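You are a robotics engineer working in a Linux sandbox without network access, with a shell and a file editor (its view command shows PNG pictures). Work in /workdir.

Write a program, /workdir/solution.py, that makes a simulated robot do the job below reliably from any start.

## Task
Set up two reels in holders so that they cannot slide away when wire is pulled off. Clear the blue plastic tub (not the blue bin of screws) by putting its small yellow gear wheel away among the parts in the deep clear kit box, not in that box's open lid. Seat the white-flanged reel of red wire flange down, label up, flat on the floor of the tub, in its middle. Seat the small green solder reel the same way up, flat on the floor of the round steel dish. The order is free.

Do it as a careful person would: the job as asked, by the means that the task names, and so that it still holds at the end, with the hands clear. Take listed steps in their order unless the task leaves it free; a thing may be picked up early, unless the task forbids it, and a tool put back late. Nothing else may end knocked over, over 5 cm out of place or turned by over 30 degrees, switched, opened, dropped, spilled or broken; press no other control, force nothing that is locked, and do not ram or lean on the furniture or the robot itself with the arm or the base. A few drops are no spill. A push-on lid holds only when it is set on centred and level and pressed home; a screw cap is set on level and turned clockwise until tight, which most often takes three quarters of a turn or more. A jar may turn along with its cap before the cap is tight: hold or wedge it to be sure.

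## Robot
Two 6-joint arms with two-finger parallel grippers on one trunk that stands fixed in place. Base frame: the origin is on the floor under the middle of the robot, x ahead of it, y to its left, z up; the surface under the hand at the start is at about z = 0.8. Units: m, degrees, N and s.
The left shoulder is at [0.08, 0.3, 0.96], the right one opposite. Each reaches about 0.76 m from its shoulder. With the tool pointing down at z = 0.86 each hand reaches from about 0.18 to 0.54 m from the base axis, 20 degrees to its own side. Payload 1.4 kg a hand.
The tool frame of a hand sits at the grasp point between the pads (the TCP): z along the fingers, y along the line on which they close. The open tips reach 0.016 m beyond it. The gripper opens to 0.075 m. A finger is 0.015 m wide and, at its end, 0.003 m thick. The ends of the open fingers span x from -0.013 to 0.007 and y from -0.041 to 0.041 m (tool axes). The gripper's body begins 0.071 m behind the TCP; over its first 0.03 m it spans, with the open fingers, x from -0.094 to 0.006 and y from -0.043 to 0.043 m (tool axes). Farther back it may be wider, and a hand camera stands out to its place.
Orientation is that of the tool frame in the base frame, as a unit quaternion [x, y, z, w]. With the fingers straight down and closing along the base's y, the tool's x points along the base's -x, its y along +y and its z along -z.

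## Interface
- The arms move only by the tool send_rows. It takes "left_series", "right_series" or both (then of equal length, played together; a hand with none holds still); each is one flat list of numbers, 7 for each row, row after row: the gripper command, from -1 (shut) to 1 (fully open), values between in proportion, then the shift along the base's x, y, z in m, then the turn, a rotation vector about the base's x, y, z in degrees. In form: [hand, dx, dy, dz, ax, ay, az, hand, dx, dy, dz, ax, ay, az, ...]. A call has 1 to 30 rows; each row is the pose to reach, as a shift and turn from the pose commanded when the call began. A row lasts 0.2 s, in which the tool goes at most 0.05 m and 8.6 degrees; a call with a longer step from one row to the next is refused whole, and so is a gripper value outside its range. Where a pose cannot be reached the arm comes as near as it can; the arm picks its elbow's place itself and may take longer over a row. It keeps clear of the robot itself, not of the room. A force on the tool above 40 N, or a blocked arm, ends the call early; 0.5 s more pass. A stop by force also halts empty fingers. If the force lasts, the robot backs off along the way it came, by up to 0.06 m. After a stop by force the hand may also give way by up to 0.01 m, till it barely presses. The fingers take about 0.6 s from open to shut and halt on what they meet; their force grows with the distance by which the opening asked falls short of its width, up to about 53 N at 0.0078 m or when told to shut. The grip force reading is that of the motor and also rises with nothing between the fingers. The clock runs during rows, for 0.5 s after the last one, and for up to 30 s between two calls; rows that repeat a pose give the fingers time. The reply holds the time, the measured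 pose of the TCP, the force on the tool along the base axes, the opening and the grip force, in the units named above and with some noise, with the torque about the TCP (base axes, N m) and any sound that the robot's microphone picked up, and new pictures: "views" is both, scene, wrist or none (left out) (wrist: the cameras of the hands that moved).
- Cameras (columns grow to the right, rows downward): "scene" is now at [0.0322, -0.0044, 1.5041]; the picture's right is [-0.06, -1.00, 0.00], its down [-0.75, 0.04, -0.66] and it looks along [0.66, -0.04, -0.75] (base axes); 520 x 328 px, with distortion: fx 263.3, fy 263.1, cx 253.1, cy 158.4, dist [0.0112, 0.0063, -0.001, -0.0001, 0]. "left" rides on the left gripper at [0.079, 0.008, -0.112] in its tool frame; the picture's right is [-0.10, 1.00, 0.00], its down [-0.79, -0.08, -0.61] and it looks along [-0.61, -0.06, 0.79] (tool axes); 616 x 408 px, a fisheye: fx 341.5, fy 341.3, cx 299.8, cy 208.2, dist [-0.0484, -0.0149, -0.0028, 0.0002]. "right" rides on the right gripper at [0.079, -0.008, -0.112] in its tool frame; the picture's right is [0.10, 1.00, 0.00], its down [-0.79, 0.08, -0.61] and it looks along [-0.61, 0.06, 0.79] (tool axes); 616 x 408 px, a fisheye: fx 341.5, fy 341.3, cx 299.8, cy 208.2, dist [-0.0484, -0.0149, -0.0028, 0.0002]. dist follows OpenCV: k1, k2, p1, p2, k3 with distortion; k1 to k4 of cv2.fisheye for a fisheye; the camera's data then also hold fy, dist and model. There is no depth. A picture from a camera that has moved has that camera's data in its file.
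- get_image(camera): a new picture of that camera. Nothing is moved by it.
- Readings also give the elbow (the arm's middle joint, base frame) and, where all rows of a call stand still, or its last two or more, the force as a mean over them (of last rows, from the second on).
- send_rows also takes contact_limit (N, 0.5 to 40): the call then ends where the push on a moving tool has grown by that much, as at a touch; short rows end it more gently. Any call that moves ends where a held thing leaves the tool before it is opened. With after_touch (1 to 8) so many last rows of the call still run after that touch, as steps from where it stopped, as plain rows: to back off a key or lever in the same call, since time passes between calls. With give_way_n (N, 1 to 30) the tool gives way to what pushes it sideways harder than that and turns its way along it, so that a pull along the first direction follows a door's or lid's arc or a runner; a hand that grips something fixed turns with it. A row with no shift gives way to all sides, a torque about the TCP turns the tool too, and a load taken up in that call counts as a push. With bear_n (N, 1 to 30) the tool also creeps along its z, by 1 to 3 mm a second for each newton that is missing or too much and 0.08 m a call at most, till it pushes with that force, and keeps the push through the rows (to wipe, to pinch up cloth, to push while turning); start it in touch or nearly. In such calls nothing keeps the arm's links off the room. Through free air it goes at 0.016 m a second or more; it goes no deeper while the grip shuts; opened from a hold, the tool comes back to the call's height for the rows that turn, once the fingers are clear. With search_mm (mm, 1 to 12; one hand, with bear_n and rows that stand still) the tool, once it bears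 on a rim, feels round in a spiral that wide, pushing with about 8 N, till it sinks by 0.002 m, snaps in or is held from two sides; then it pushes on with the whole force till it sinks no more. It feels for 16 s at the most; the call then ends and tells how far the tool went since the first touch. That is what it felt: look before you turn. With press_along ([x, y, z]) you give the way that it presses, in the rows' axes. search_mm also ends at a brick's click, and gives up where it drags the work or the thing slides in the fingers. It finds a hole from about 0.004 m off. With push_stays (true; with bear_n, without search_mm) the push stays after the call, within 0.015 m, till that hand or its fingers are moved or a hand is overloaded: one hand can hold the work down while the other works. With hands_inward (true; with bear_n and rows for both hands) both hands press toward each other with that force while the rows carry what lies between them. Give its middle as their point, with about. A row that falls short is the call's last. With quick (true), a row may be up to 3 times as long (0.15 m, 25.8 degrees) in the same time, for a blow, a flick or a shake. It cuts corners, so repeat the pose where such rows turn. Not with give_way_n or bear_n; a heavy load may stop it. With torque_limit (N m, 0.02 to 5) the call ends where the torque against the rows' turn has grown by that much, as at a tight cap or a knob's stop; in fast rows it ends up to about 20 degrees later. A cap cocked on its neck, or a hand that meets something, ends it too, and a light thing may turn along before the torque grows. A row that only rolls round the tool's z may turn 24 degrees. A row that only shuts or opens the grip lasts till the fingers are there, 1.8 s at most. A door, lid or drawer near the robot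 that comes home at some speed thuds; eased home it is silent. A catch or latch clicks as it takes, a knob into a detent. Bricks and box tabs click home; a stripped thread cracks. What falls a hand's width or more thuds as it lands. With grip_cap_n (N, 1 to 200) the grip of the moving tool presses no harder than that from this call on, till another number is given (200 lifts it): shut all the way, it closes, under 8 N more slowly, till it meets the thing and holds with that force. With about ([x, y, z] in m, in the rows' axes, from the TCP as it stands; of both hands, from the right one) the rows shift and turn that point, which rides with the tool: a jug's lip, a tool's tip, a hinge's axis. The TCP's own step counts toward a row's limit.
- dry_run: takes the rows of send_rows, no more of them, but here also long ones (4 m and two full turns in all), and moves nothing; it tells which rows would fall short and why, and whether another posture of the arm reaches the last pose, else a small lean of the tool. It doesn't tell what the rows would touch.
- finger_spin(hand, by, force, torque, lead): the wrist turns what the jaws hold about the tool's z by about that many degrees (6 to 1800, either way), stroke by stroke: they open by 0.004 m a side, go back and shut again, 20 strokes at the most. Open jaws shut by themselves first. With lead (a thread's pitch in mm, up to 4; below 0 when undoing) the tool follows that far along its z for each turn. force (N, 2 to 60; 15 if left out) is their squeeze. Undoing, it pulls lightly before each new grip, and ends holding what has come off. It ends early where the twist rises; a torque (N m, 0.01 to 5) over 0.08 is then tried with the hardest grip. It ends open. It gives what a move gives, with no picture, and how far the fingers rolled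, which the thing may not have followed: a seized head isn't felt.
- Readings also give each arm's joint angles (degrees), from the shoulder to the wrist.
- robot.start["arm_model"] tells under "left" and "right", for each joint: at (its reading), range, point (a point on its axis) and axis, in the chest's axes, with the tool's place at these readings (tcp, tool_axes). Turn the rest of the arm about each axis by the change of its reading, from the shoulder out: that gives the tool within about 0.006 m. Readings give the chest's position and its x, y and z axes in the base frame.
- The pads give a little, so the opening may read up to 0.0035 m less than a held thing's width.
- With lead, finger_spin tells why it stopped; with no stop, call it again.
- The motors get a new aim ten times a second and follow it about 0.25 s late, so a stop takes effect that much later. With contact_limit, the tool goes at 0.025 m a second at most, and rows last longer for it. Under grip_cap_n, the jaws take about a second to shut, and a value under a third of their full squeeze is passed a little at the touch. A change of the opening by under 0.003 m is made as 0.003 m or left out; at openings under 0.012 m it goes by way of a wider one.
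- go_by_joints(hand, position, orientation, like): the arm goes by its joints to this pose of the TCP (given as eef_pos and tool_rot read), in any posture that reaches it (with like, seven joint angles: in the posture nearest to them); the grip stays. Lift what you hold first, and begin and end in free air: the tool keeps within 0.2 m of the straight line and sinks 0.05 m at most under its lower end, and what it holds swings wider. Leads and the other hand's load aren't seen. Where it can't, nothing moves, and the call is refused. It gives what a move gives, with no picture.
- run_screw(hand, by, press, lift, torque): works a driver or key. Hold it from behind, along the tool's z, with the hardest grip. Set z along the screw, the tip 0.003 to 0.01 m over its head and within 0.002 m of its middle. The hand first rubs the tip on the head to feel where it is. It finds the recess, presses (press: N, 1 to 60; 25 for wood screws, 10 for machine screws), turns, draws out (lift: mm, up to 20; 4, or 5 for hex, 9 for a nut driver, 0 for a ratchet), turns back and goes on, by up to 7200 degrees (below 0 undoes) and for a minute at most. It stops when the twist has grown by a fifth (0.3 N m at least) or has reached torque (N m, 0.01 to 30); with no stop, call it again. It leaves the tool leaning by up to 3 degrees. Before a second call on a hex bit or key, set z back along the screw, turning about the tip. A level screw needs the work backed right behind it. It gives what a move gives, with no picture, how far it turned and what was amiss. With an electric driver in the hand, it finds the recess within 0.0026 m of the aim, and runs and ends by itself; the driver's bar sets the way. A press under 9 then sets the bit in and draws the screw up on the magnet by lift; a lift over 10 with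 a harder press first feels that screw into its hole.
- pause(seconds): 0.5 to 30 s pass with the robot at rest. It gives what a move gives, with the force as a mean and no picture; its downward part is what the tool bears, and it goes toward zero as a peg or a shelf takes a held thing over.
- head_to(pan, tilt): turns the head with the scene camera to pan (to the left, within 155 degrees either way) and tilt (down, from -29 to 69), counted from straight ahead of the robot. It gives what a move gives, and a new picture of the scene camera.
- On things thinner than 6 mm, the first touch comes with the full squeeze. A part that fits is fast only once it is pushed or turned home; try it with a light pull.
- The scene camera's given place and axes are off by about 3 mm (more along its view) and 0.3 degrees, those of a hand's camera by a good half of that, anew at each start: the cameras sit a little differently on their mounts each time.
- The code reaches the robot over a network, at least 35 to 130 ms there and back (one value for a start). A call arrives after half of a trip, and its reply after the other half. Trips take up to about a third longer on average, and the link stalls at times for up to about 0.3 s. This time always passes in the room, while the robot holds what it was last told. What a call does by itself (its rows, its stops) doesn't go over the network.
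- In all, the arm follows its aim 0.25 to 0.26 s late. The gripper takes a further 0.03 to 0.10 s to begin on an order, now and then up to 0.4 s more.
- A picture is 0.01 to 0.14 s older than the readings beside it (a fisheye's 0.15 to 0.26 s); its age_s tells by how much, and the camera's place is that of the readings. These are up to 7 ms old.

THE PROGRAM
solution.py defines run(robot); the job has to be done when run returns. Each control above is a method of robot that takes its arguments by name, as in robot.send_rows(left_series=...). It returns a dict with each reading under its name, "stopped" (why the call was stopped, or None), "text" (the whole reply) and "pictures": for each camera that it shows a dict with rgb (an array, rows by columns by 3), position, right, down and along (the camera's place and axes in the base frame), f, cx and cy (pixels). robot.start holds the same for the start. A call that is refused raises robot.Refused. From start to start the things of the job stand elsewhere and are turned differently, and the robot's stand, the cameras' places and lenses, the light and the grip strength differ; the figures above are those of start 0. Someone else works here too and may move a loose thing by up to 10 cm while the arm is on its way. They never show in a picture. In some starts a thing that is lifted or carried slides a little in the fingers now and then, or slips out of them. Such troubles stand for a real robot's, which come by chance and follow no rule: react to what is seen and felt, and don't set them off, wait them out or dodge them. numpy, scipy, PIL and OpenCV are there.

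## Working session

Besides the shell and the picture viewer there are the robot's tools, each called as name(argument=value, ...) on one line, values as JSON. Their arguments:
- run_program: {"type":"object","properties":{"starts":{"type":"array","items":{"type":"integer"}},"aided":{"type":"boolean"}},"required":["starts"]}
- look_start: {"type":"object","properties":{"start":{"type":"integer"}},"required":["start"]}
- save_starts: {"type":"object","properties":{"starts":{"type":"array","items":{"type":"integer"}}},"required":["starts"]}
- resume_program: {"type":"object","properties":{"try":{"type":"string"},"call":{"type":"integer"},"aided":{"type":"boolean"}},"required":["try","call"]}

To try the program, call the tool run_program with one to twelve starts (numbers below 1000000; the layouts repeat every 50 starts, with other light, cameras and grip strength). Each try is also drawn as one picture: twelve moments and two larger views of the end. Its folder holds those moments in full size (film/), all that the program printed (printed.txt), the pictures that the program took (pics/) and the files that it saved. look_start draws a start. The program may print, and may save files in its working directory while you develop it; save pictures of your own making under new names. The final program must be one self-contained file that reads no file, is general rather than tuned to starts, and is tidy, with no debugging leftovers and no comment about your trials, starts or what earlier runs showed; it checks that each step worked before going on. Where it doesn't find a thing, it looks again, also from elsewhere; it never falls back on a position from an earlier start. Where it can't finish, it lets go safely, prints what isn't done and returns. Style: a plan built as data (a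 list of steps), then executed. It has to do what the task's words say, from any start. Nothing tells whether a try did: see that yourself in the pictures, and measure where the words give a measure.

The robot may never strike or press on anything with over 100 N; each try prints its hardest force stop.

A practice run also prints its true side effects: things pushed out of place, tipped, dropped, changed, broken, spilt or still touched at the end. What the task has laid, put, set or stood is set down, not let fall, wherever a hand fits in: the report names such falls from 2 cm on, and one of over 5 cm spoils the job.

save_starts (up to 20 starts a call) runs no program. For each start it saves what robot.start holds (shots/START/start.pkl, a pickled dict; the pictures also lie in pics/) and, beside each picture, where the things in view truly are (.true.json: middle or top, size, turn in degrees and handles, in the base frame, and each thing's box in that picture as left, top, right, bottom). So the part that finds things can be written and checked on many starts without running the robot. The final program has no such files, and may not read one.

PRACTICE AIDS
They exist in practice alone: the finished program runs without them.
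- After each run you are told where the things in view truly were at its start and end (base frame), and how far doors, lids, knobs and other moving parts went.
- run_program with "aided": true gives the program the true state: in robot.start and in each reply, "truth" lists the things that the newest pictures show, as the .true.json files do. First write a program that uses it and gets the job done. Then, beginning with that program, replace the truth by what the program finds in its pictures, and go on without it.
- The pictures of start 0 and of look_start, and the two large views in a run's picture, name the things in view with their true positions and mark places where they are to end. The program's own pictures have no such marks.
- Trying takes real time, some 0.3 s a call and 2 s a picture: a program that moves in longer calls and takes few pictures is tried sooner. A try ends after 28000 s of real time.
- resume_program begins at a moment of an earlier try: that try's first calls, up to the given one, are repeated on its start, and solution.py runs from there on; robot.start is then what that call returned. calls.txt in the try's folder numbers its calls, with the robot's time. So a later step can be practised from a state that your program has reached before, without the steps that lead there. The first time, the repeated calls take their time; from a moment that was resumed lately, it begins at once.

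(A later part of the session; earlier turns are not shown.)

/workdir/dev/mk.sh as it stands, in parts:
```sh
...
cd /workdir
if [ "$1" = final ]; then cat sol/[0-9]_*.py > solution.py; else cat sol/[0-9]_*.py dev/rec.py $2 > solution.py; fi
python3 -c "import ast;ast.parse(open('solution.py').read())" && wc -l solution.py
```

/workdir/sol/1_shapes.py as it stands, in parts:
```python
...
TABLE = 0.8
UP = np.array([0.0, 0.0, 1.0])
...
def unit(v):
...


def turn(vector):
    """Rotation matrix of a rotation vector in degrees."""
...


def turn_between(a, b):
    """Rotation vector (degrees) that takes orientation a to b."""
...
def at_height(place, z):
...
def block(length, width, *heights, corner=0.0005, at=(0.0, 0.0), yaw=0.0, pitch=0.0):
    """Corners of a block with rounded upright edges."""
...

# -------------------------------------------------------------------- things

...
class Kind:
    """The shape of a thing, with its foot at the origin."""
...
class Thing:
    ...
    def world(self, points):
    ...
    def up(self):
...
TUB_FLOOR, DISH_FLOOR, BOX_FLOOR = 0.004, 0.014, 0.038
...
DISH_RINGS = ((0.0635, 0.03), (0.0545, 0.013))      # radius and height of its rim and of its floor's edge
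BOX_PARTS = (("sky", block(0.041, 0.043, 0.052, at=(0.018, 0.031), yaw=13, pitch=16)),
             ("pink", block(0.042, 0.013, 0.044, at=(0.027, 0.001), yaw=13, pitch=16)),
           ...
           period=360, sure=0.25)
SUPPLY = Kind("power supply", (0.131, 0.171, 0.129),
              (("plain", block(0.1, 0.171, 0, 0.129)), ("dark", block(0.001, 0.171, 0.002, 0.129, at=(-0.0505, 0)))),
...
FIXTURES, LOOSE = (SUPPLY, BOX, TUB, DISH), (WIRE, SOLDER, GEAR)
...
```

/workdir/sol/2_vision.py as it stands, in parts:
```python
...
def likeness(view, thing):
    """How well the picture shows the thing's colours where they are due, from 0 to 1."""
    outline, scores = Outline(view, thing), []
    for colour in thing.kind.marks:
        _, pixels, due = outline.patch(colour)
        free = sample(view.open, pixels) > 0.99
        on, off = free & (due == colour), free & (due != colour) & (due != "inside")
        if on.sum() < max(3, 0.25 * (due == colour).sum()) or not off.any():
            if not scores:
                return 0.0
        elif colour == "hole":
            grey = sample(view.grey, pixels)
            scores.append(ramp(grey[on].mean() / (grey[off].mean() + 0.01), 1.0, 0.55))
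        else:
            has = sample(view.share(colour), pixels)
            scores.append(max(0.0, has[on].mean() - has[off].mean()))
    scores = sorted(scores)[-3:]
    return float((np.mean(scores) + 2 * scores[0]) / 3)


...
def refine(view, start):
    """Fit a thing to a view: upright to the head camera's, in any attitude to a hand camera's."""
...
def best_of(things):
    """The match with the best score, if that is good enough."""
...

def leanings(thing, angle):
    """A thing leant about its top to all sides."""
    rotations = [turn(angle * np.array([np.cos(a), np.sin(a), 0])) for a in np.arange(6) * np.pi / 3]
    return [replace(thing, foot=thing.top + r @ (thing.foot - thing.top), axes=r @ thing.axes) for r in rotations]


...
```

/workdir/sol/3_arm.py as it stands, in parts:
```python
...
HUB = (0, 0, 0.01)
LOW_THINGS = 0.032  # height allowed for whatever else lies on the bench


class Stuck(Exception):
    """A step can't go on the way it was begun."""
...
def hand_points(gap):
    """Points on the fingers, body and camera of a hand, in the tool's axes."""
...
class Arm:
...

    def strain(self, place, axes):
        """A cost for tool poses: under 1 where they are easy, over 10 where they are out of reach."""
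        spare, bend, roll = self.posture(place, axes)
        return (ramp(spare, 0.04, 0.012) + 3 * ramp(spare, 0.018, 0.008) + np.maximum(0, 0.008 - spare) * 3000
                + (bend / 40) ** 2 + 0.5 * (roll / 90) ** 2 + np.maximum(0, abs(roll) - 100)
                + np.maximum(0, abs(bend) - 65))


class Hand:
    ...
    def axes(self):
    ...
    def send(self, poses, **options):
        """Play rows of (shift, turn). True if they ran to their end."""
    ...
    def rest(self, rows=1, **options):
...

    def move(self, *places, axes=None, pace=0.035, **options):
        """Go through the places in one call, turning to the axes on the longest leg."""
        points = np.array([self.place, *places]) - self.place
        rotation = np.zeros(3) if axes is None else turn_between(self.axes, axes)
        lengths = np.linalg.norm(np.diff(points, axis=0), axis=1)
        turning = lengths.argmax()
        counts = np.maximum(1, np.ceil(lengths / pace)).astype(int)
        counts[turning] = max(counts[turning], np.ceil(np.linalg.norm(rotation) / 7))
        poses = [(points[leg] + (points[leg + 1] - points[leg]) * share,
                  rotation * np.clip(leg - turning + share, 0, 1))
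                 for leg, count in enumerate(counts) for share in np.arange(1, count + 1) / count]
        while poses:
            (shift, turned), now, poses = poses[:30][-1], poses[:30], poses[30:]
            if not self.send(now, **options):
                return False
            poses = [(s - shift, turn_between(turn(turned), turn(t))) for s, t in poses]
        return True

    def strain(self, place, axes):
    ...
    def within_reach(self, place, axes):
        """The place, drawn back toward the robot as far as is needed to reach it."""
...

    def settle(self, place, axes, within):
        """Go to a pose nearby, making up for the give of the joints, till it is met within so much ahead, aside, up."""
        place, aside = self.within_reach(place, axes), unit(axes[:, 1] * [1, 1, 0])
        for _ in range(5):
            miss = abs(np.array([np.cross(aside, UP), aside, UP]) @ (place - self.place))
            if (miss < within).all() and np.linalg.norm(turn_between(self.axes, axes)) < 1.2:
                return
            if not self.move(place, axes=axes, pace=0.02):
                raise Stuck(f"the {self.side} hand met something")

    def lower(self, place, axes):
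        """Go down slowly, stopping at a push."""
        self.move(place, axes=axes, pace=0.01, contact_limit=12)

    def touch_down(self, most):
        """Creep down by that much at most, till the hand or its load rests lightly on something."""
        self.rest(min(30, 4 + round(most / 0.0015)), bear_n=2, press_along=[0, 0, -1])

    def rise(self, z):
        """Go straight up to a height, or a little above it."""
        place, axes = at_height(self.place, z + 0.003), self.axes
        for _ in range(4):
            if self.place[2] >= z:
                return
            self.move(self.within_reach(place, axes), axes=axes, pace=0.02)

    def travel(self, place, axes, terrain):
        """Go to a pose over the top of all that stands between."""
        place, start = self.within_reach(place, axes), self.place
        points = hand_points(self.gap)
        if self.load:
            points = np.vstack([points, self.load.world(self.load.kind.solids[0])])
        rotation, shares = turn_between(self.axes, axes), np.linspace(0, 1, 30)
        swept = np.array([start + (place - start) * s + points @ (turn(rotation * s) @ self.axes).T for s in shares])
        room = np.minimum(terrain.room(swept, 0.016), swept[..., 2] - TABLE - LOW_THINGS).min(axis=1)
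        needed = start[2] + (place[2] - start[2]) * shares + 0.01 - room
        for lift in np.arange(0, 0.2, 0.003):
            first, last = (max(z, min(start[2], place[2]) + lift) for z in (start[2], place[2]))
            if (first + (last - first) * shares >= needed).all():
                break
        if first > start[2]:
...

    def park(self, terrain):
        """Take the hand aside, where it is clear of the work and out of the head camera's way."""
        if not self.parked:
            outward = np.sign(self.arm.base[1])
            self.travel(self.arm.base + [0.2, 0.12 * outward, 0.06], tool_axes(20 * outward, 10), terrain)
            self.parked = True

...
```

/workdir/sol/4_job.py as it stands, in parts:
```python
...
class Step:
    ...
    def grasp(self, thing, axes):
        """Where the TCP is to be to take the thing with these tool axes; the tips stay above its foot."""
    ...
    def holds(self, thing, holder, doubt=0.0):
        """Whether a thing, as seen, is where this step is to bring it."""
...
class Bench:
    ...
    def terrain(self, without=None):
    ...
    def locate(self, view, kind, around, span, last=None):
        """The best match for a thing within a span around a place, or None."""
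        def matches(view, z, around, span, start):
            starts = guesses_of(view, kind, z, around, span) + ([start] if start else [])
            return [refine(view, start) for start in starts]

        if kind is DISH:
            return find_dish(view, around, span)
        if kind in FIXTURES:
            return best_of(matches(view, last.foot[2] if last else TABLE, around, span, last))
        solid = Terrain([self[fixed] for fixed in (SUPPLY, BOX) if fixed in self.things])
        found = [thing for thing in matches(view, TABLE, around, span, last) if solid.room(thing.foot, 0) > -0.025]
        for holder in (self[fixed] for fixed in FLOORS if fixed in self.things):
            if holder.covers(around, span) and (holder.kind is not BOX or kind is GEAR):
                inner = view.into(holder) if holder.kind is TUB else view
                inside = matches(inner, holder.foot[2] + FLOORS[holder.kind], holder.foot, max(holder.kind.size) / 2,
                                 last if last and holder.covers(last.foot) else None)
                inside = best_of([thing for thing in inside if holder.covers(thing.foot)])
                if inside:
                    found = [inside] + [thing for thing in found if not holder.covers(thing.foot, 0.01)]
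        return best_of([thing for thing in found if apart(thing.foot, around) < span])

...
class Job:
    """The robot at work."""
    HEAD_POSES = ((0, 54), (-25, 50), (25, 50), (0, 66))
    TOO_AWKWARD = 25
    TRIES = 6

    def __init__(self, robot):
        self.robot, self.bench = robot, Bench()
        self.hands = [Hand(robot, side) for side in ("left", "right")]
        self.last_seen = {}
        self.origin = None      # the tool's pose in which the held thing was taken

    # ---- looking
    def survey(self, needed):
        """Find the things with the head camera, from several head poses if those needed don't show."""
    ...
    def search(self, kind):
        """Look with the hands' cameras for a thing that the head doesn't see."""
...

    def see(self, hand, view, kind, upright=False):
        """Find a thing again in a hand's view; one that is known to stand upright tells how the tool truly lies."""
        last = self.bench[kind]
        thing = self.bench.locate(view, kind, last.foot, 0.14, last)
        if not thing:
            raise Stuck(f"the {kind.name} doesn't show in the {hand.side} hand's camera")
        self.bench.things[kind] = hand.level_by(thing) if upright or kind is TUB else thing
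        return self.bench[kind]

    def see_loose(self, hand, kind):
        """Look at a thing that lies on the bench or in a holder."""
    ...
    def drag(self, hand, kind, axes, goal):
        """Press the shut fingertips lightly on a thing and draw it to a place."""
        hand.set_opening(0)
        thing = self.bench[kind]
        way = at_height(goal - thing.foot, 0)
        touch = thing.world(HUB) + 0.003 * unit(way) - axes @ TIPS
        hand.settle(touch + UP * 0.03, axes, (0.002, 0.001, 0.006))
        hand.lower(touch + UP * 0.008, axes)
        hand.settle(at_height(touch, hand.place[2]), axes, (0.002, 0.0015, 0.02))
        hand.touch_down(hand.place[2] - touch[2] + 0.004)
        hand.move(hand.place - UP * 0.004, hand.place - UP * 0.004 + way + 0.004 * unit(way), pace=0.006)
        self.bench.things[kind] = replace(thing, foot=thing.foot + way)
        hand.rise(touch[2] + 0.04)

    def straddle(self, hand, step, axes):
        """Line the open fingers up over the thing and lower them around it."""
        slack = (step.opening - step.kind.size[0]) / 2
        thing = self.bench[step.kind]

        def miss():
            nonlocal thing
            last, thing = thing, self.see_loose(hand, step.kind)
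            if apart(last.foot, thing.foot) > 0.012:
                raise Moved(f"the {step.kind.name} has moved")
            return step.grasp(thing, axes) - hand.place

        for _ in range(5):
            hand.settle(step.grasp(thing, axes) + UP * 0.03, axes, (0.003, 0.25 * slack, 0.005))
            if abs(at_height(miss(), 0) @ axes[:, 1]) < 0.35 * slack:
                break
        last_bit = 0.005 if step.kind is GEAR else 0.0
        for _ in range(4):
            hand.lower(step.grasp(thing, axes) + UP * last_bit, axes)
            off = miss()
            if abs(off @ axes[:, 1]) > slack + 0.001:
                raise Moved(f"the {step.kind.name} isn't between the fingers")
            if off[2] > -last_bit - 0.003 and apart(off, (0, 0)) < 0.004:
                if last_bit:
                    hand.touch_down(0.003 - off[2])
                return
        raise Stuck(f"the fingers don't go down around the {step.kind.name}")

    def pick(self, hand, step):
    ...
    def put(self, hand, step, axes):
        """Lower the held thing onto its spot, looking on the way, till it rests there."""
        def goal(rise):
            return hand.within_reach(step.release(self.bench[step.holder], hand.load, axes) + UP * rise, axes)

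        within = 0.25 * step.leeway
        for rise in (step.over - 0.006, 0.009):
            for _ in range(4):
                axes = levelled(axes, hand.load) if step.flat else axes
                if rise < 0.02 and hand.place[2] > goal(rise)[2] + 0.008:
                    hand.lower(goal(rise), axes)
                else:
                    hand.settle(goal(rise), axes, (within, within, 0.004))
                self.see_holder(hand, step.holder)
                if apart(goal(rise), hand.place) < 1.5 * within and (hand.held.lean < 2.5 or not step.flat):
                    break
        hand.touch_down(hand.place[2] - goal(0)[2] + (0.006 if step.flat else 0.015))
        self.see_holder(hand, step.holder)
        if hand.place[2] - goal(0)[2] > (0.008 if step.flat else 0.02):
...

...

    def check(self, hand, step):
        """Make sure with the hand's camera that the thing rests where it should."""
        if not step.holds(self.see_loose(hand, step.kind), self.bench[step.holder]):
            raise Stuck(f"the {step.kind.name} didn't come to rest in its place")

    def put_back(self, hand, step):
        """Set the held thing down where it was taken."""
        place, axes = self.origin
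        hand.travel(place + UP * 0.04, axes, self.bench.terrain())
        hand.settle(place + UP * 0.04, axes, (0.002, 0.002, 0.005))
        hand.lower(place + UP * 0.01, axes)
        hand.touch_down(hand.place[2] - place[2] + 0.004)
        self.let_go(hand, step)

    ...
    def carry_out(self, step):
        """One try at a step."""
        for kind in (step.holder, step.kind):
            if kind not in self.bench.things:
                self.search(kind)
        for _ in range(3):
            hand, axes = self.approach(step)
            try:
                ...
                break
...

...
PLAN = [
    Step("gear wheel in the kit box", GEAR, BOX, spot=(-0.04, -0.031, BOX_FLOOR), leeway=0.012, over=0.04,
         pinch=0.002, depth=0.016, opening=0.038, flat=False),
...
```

View /workdir/tmp/m.png

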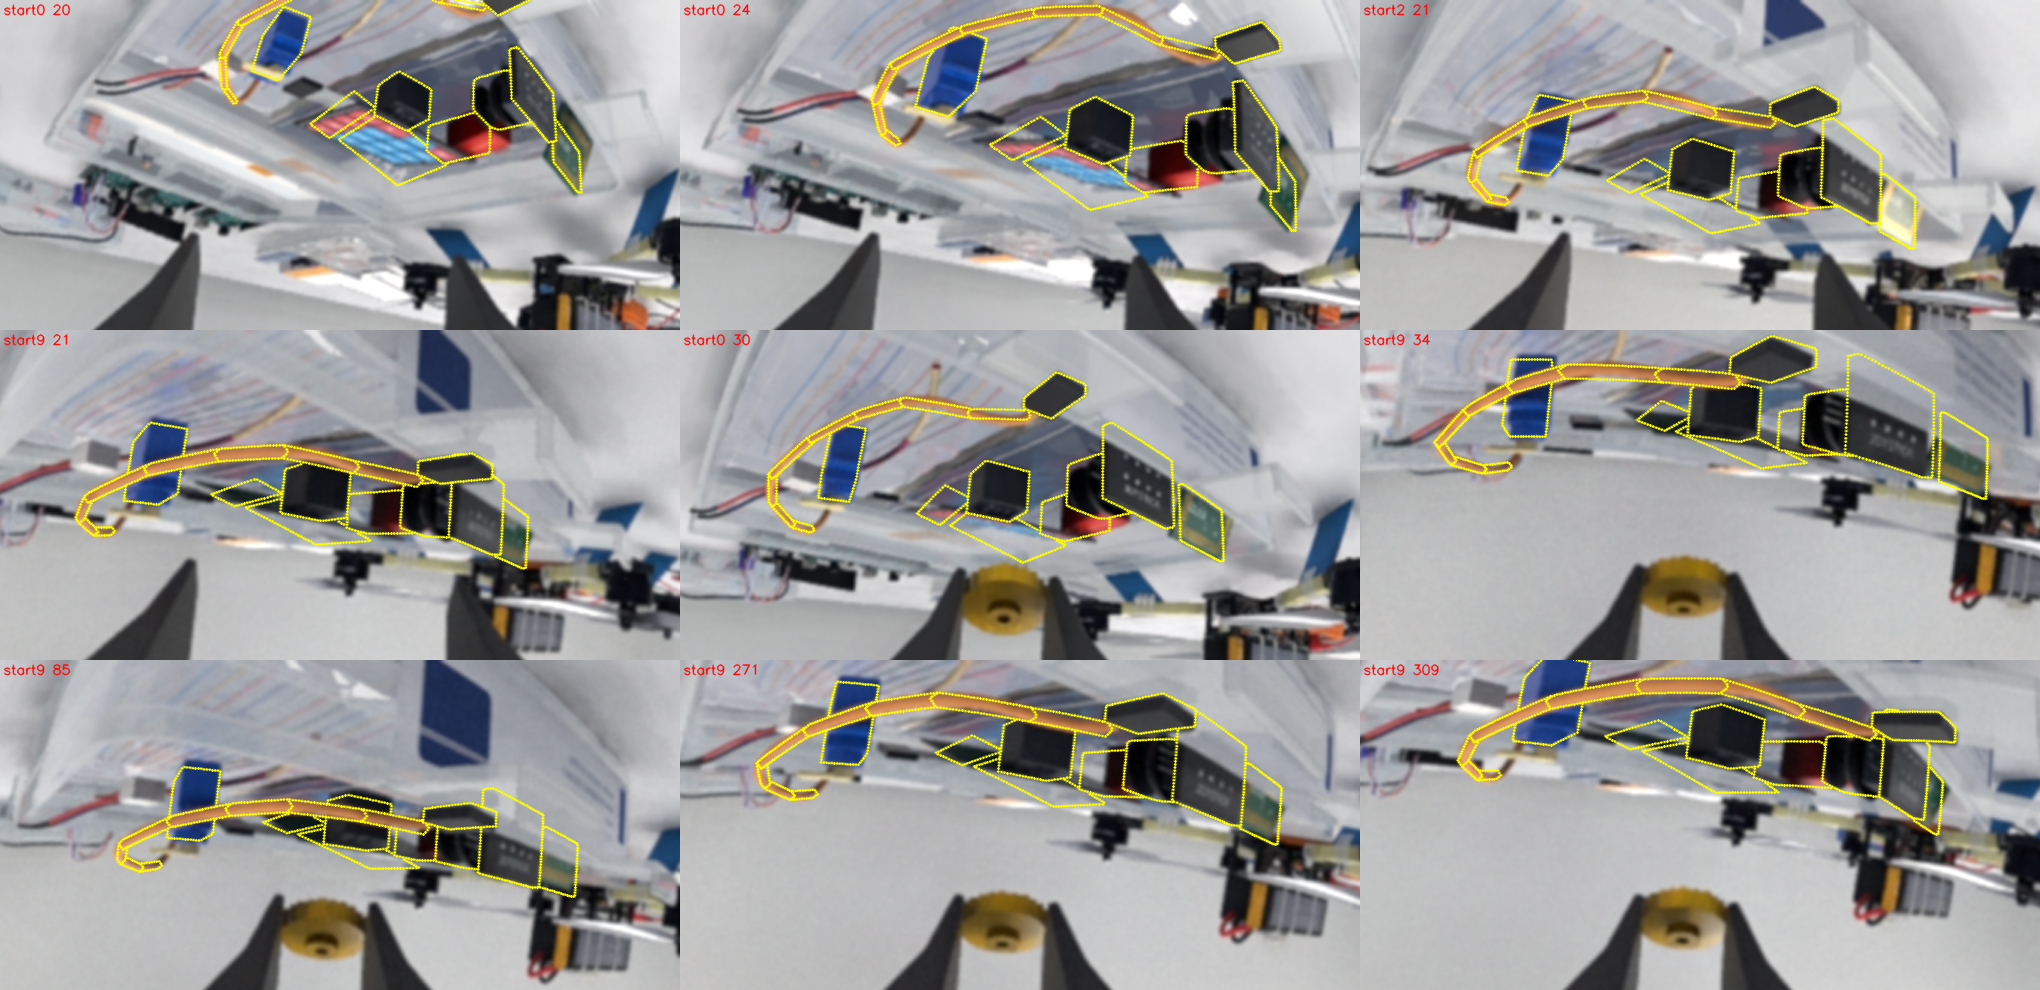

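```bash
cd /workdir && cat > dev/ed.py <<'EOF'
def sub(f,a,b):
    s=open(f).read(); assert s.count(a)==1,(f,a,s.count(a)); open(f,'w').write(s.replace(a,b))
def cut(f,a,b,new=''):
    s=open(f).read(); assert s.count(a)==1,(f,a,s.count(a)); i=s.index(a); j=s.index(b,i); open(f,'w').write(s[:i]+new+s[j:])
S,V,A,J,R=['/workdir/'+n for n in('sol/1_shapes.py','sol/2_vision.py','sol/3_arm.py','sol/4_job.py','dev/rec.py')]
EOF
python3 - <<'EOF'
exec(open('/workdir/dev/ed.py').read())
sub(S,'''# -------------------------------------------------------------------- things''','''def cord(radius, *places):
    """The straight pieces of a cord that runs through some places."""
    ball = radius * np.vstack([np.eye(3), -np.eye(3)])
    return [np.vstack([ball + a, ball + b]) for a, b in zip(places, places[1:])]


# -------------------------------------------------------------------- things''')
cut(S,'BOX_PARTS = (("sky"','SUPPLY = Kind','''SERVO_LEAD = cord(0.0014, (-0.081, -0.0414, 0.0594), (-0.07, -0.0493, 0.0576), (-0.0646, -0.0655, 0.058),
                  (-0.0535, -0.0726, 0.0588), (-0.0365, -0.0794, 0.0607), (-0.015, -0.0848, 0.0652),
                  (0.0022, -0.0798, 0.0684), (0.018, -0.068, 0.0698))
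BOX_PARTS = (("sky", block(0.041, 0.043, 0.052, at=(0.018, 0.031), yaw=13, pitch=16)),          # keypad
             ("pink", block(0.042, 0.013, 0.044, at=(0.027, 0.001), yaw=13, pitch=16)),
             ("navy", block(0.023, 0.012, 0.038, 0.058, at=(0.001, -0.058), yaw=16)),           # servo
             ("red", block(0.026, 0.015, 0.038, 0.054, at=(-0.024, 0.043), yaw=10)),            # buzzer
             ("dark", block(0.016, 0.019, 0.038, 0.055, at=(-0.0105, 0.004), yaw=13)),          # relay
             ("dark", block(0.004, 0.035, 0.038, 0.064, at=(-0.069, 0.018))),                   # joystick
             ("dark", block(0.02, 0.021, 0.043, 0.061, at=(-0.056, 0.016), corner=0.004)),
             ("dark", block(0.014, 0.008, 0.0555, 0.0585, at=(-0.0894, -0.0403), yaw=10)),      # plug
             ("green", block(0.002, 0.0345, 0.038, 0.062, at=(-0.062, 0.072))),                 # circuit board
             *(("orange", piece) for piece in SERVO_LEAD))
BOX = Kind("kit box", (0.177, 0.218, 0.055), BOX_PARTS, ("sky", "navy", "red", "dark", "green", "orange"),
           (block(0.03, 0.13, 0.056, at=(-0.1, 0)), block(0.177, 0.218, 0.055), block(0.162, 0.204, BOX_FLOOR),
            block(0.17, 0.218, 0.055, at=(0.175, 0)), block(0.032, 0.014, 0.067, at=(0.001, -0.058), yaw=16),
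            *(points for _, points in BOX_PARTS)),
           period=360, sure=0.3)
''')
sub(V,'''            if not scores:
                return 0.0
''','''            if not scores and not thing.kind.period:
                return 0.0
''')
sub(V,'''    scores = sorted(scores)[-3:]
''','''    scores = sorted(scores or [0.0])[-3:]
''')
sub(V,'def leanings(','''def shiftings(view, thing, by):
    """A thing shifted to all sides in the picture."""
    return [replace(thing, foot=thing.foot + view.axes @ [x, y, 0]) for x in (-by, 0, by) for y in (-by, 0, by) if x or y]


def leanings(''')
sub(J,'''        if kind in FIXTURES:
''','''        if kind is BOX and view.fisheye and last:
            box = refine(view, last)
            return box if box.score > 0.62 else best_of([box] + [refine(view, b) for b in shiftings(view, last, 0.012)])
        if kind in FIXTURES:
''')
cut(A,'    def move(self, *places','    def strain(self, place, axes):\n        return self.arm','''    def move(self, *places, axes, pace):
        """Go smoothly through the places, turning to the axes on the longest leg. True if nothing stopped it."""
        points = np.array([self.place, *places]) - self.place
        rotation = turn_between(self.axes, axes)
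        lengths = np.linalg.norm(np.diff(points, axis=0), axis=1)
        turning = lengths.argmax()
        counts = np.ceil(lengths / pace).astype(int) + 1
        counts[turning] = max(counts[turning], np.ceil(np.linalg.norm(rotation) / 5))
        poses = [(points[leg] + (points[leg + 1] - points[leg]) * share, rotation * np.clip(leg - turning + share, 0, 1))
                 for leg, count in enumerate(counts) for share in np.sin(np.arange(1, count + 1) / count * np.pi / 2) ** 2]
        while poses:
            (shift, turned), now, poses = poses[:30][-1], poses[:30], poses[30:]
            if not self.send(now):
                return False
            poses = [(s - shift, turn_between(turn(turned), turn(t))) for s, t in poses]
        return True

    def creep(self, place, axes, bearing=False):
        """Keep to a straight line by short steps, each making up for the last. False where the tool is held back.

        The joints stick for a while when they turn back, so a stall counts as a touch only once the tool was under way.
        """
        start, way, length = self.place, unit(place - self.place), np.linalg.norm(place - self.place)
        stride, owed, allowed = 0.006, 0.0, STICTION
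        while (gone := (self.place - start) @ way) < length - 0.0015:
            step = min(stride, length - gone)
            shift = (start + way * (gone + step) - self.place) * [1, 1, not bearing]
            rotation = turn_between(self.axes, axes)
            self.send([(shift, rotation / max(1, np.linalg.norm(rotation) / 4))], **(BEARING if bearing else {}))
            made = (self.place - start) @ way - gone
            stride, owed, allowed = (0.01, 0.0, 0.014) if made > 0.7 * step else (0.006, owed + step - made, allowed)
            if owed > allowed:
                self.send([(-0.008 * way, np.zeros(3))])
                return False
        return True

''')
cut(A,'    def settle(self','    def park(self','''    def settle(self, place, axes, within):
        """Go to a pose nearby, making up for the give of the joints, till it is met within so much ahead, aside, up."""
        place, aside, owed = self.within_reach(place, axes), unit(axes[:, 1] * [1, 1, 0]), np.zeros(3)
        for _ in range(6):
            miss = abs(np.array([np.cross(aside, UP), aside, UP]) @ (place - self.place))
            if (miss < within).all() and np.linalg.norm(turn_between(self.axes, axes)) < 1.2:
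                return
            arrived = self.move(place, axes=axes, pace=0.012)
            owed += place - self.place
            if not arrived or np.linalg.norm(owed) > 1.3 * STICTION:
                self.move(self.place - owed / 2, axes=axes, pace=0.012)
                raise Stuck(f"the {self.side} hand met something")

    def touch_down(self, most):
        """Sink by that much at most, till the hand or its load rests lightly on something."""
        self.rest(int(np.clip(4 + most / 0.0015, 4, 30)), **BEARING)

    def rise(self, z):
        """Go straight up to a height, or a little above it."""
        if z > self.place[2]:
            self.creep(self.within_reach(at_height(self.place, z + 0.002), self.axes), self.axes)

    def travel(self, place, axes, terrain):
        """Go to a pose over the top of all that stands between."""
        place, start = self.within_reach(place, axes), self.place
        points = hand_points(self.gap)
        if self.load:
            points = np.vstack([points, self.load.world(self.load.kind.solids[0])])
        rotation, shares = turn_between(self.axes, axes), np.linspace(0, 1, 30)
        swept = np.array([start + (place - start) * s + points @ (turn(rotation * s) @ self.axes).T for s in shares])
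        room = np.minimum(terrain.room(swept, 0.016), swept[..., 2] - TABLE - LOW_THINGS).min(axis=1)
        needed = start[2] + (place[2] - start[2]) * shares + (0.011 if self.load else 0.025) - room
        for lift in np.arange(0, 0.2, 0.003):
            first, last = (max(z, min(start[2], place[2]) + lift) for z in (start[2], place[2]))
            if (first + (last - first) * shares >= needed).all():
                break
        if (start[2] - needed).min() < 0.02:
            self.rise(max(first, start[2] + 0.003))
        over = self.within_reach(at_height(place, last), axes)
        arrived = self.move(over, place, axes=axes, pace=0.022 if self.load else 0.03)
        if not arrived or np.linalg.norm(place - self.place) > STICTION:
            raise Stuck(f"the {self.side} hand met something on its way")

''')
sub(A,'''LOW_THINGS = 0.032  # height allowed for whatever else lies on the bench
''','''LOW_THINGS = 0.032  # height allowed for whatever else lies on the bench
STICTION = 0.032    # most that a command may run ahead of the tool before the joints give
BEARING = {"bear_n": 2, "press_along": [0, 0, -1]}
''')
cut(J,'''        hand.lower(touch + UP * 0.008, axes)''','''        self.bench.things[kind] = replace(thing, foot=thing.foot + way)''','''        hand.creep(touch + UP * 0.005, axes)
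        hand.touch_down(0.009)
        hand.creep(hand.place + way, axes, bearing=True)
''')
sub(J,'hand.lower(step.grasp(thing, axes) + UP * last_bit, axes)','free = hand.creep(step.grasp(thing, axes) + UP * last_bit, axes)')
sub(J,'''                return
        raise Stuck(f"the fingers don't go down''','''                return
            if not free:
                break
        raise Stuck(f"the fingers don't go down''')
sub(J,'hand.lower(goal(rise), axes)','''if not hand.creep(goal(rise), axes):
                        break''')
sub(J,'hand.lower(place + UP * 0.01, axes)','hand.creep(place + UP * 0.006, axes)')
sub(J,'spot=(-0.04, -0.031, BOX_FLOOR), leeway=0.012, over=0.04','spot=(-0.042, -0.033, BOX_FLOOR), leeway=0.012, over=0.034')
cut(J,'    def check(self, hand, step):','    def put_back','''    def check(self, hand, step):
        """Make sure that the thing rests where it should: with the hand's camera, else from elsewhere."""
        try:
            self.see_loose(hand, step.kind)
        except Stuck:
            self.survey((step.kind, step.holder))
            self.find(step)
        if not step.holds(self.bench[step.kind], self.bench[step.holder]):
            raise Stuck(f"the {step.kind.name} didn't come to rest in its place")

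''')
sub(J,'''        for kind in (step.holder, step.kind):
            if kind not in self.bench.things:
                self.search(kind)
        for _ in range(3):''','''        self.find(step)
        if not step.flat and step.holds(self.bench[step.kind], self.bench[step.holder]):
            return
        for _ in range(3):''')
sub(J,'''    def see(self, hand, view, kind''','''    def find(self, step):
        for kind in (step.holder, step.kind):
            if kind not in self.bench.things:
                self.search(kind)

    def see(self, hand, view, kind''')
sub(J,'''    TRIES = 6''','''    TRIES = 3''')
EOF
cat dev/t_scene.py | head -30; cat dev/t_plan.py
```

```text
exec(open('/workdir/dev/vt.py').read())
S=[]
for s in range(40):
    d=pickle.load(open(f'/workdir/shots/{s}/start.pkl','rb'))
    T={t['name']:t for c in('scene','left','right') for t in json.load(open(f'/workdir/shots/{s}/pics/000_{c}.true.json'))['things']}
    S.append((s,View(d['pictures']['scene']),T))
for run in('004_start1','004_start2','004_start4','004_start9'):
    q=pics(run,('scene',))[1]; S.append((run[4:],View(q[3]),q[5]))
for n,k in NAMES.items():
    if len(sys.argv)>1 and sys.argv[1] not in n: continue
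    E=[];bad=[];sec=[];t0=time.time()
    for s,v,T in S:
        if n not in T: continue
        th=true_thing(T[n]); F=sorted([fit(v,g,(4,3,2)) for g in guesses_of(v,k,th.foot[2])],key=lambda t:-t.score)
        good=[f for f in F if apart(f.foot,th.foot)<.02]; oth=[f for f in F if apart(f.foot,th.foot)>=.02]
        if oth: sec.append((round(oth[0].score,2),s,np.round(oth[0].foot[:2],2).tolist()))
        if good:
            f=good[0]; dy=(turn_between(th.axes,f.axes)[2]+k.period/2)%k.period-k.period/2 if k.period else 0
            E.append([*(f.foot-th.foot)[:2]*1000,dy,f.score*100])
            if f.score<k.sure or (oth and oth[0].score>f.score): bad.append((s,round(f.score,2)))
        else: bad.append((s,None))
    E=np.array(E); print(n,len(E),'mean',E.mean(0),'sd',E.std(0),'max',abs(E).max(0),'score pct',np.percentile(E[:,3],[0,10,50]),'t',round((time.time()-t0)/len(S),2)); print('   bad',bad,'\n   false',sorted(sec,key=lambda x:-x[0])[:3])
exec(open('/workdir/dev/vt.py').read())
class R: pass
for s in range(int(sys.argv[1]),int(sys.argv[2])):
    r=R(); r.start=pickle.load(open(f'/workdir/shots/{s}/start.pkl','rb')); j=Job(r)
    T={t['name']:t for c in('scene','left','right') for t in json.load(open(f'/workdir/shots/{s}/pics/000_{c}.true.json'))['things']}
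    j.things={k:true_thing(T[n]) for n,k in NAMES.items() if n in T}
    out=f'{s:2d}';t0=time.time()
    for st in PLAN:
        if st.kind not in j.things or st.holder not in j.things: out+=' | missing'; continue
        th,ho=j.things[st.kind],j.things[st.holder]; te=j.terrain(st.kind)
        c,A,h=min(((*best_grasp(h,st,th,ho,te),h) for h in j.hands),key=lambda o:o[0])
        p=st.grasp(th,A); load=replace(th,foot=(th.foot-p)@A,axes=A.T@th.axes); c2,B=best_release(h,st,ho,load,te)
        e=Rotation.from_matrix(A).as_euler('ZYZ',degrees=True); f=Rotation.from_matrix(B).as_euler('ZYZ',degrees=True)
        out+=f' | {h.side[0]} {c:4.1f} h{e[0]-h.arm.heading(th.foot):4.0f} t{180-e[1]:3.0f} >{c2:4.1f} h{f[0]-h.arm.heading(ho.world(st.spot)):4.0f} t{180-f[1]:3.0f} r{f[2]:3.0f}'
        j.things[st.kind]=Thing(st.kind,ho.world(st.spot))
    print(out,round(time.time()-t0,1))
```

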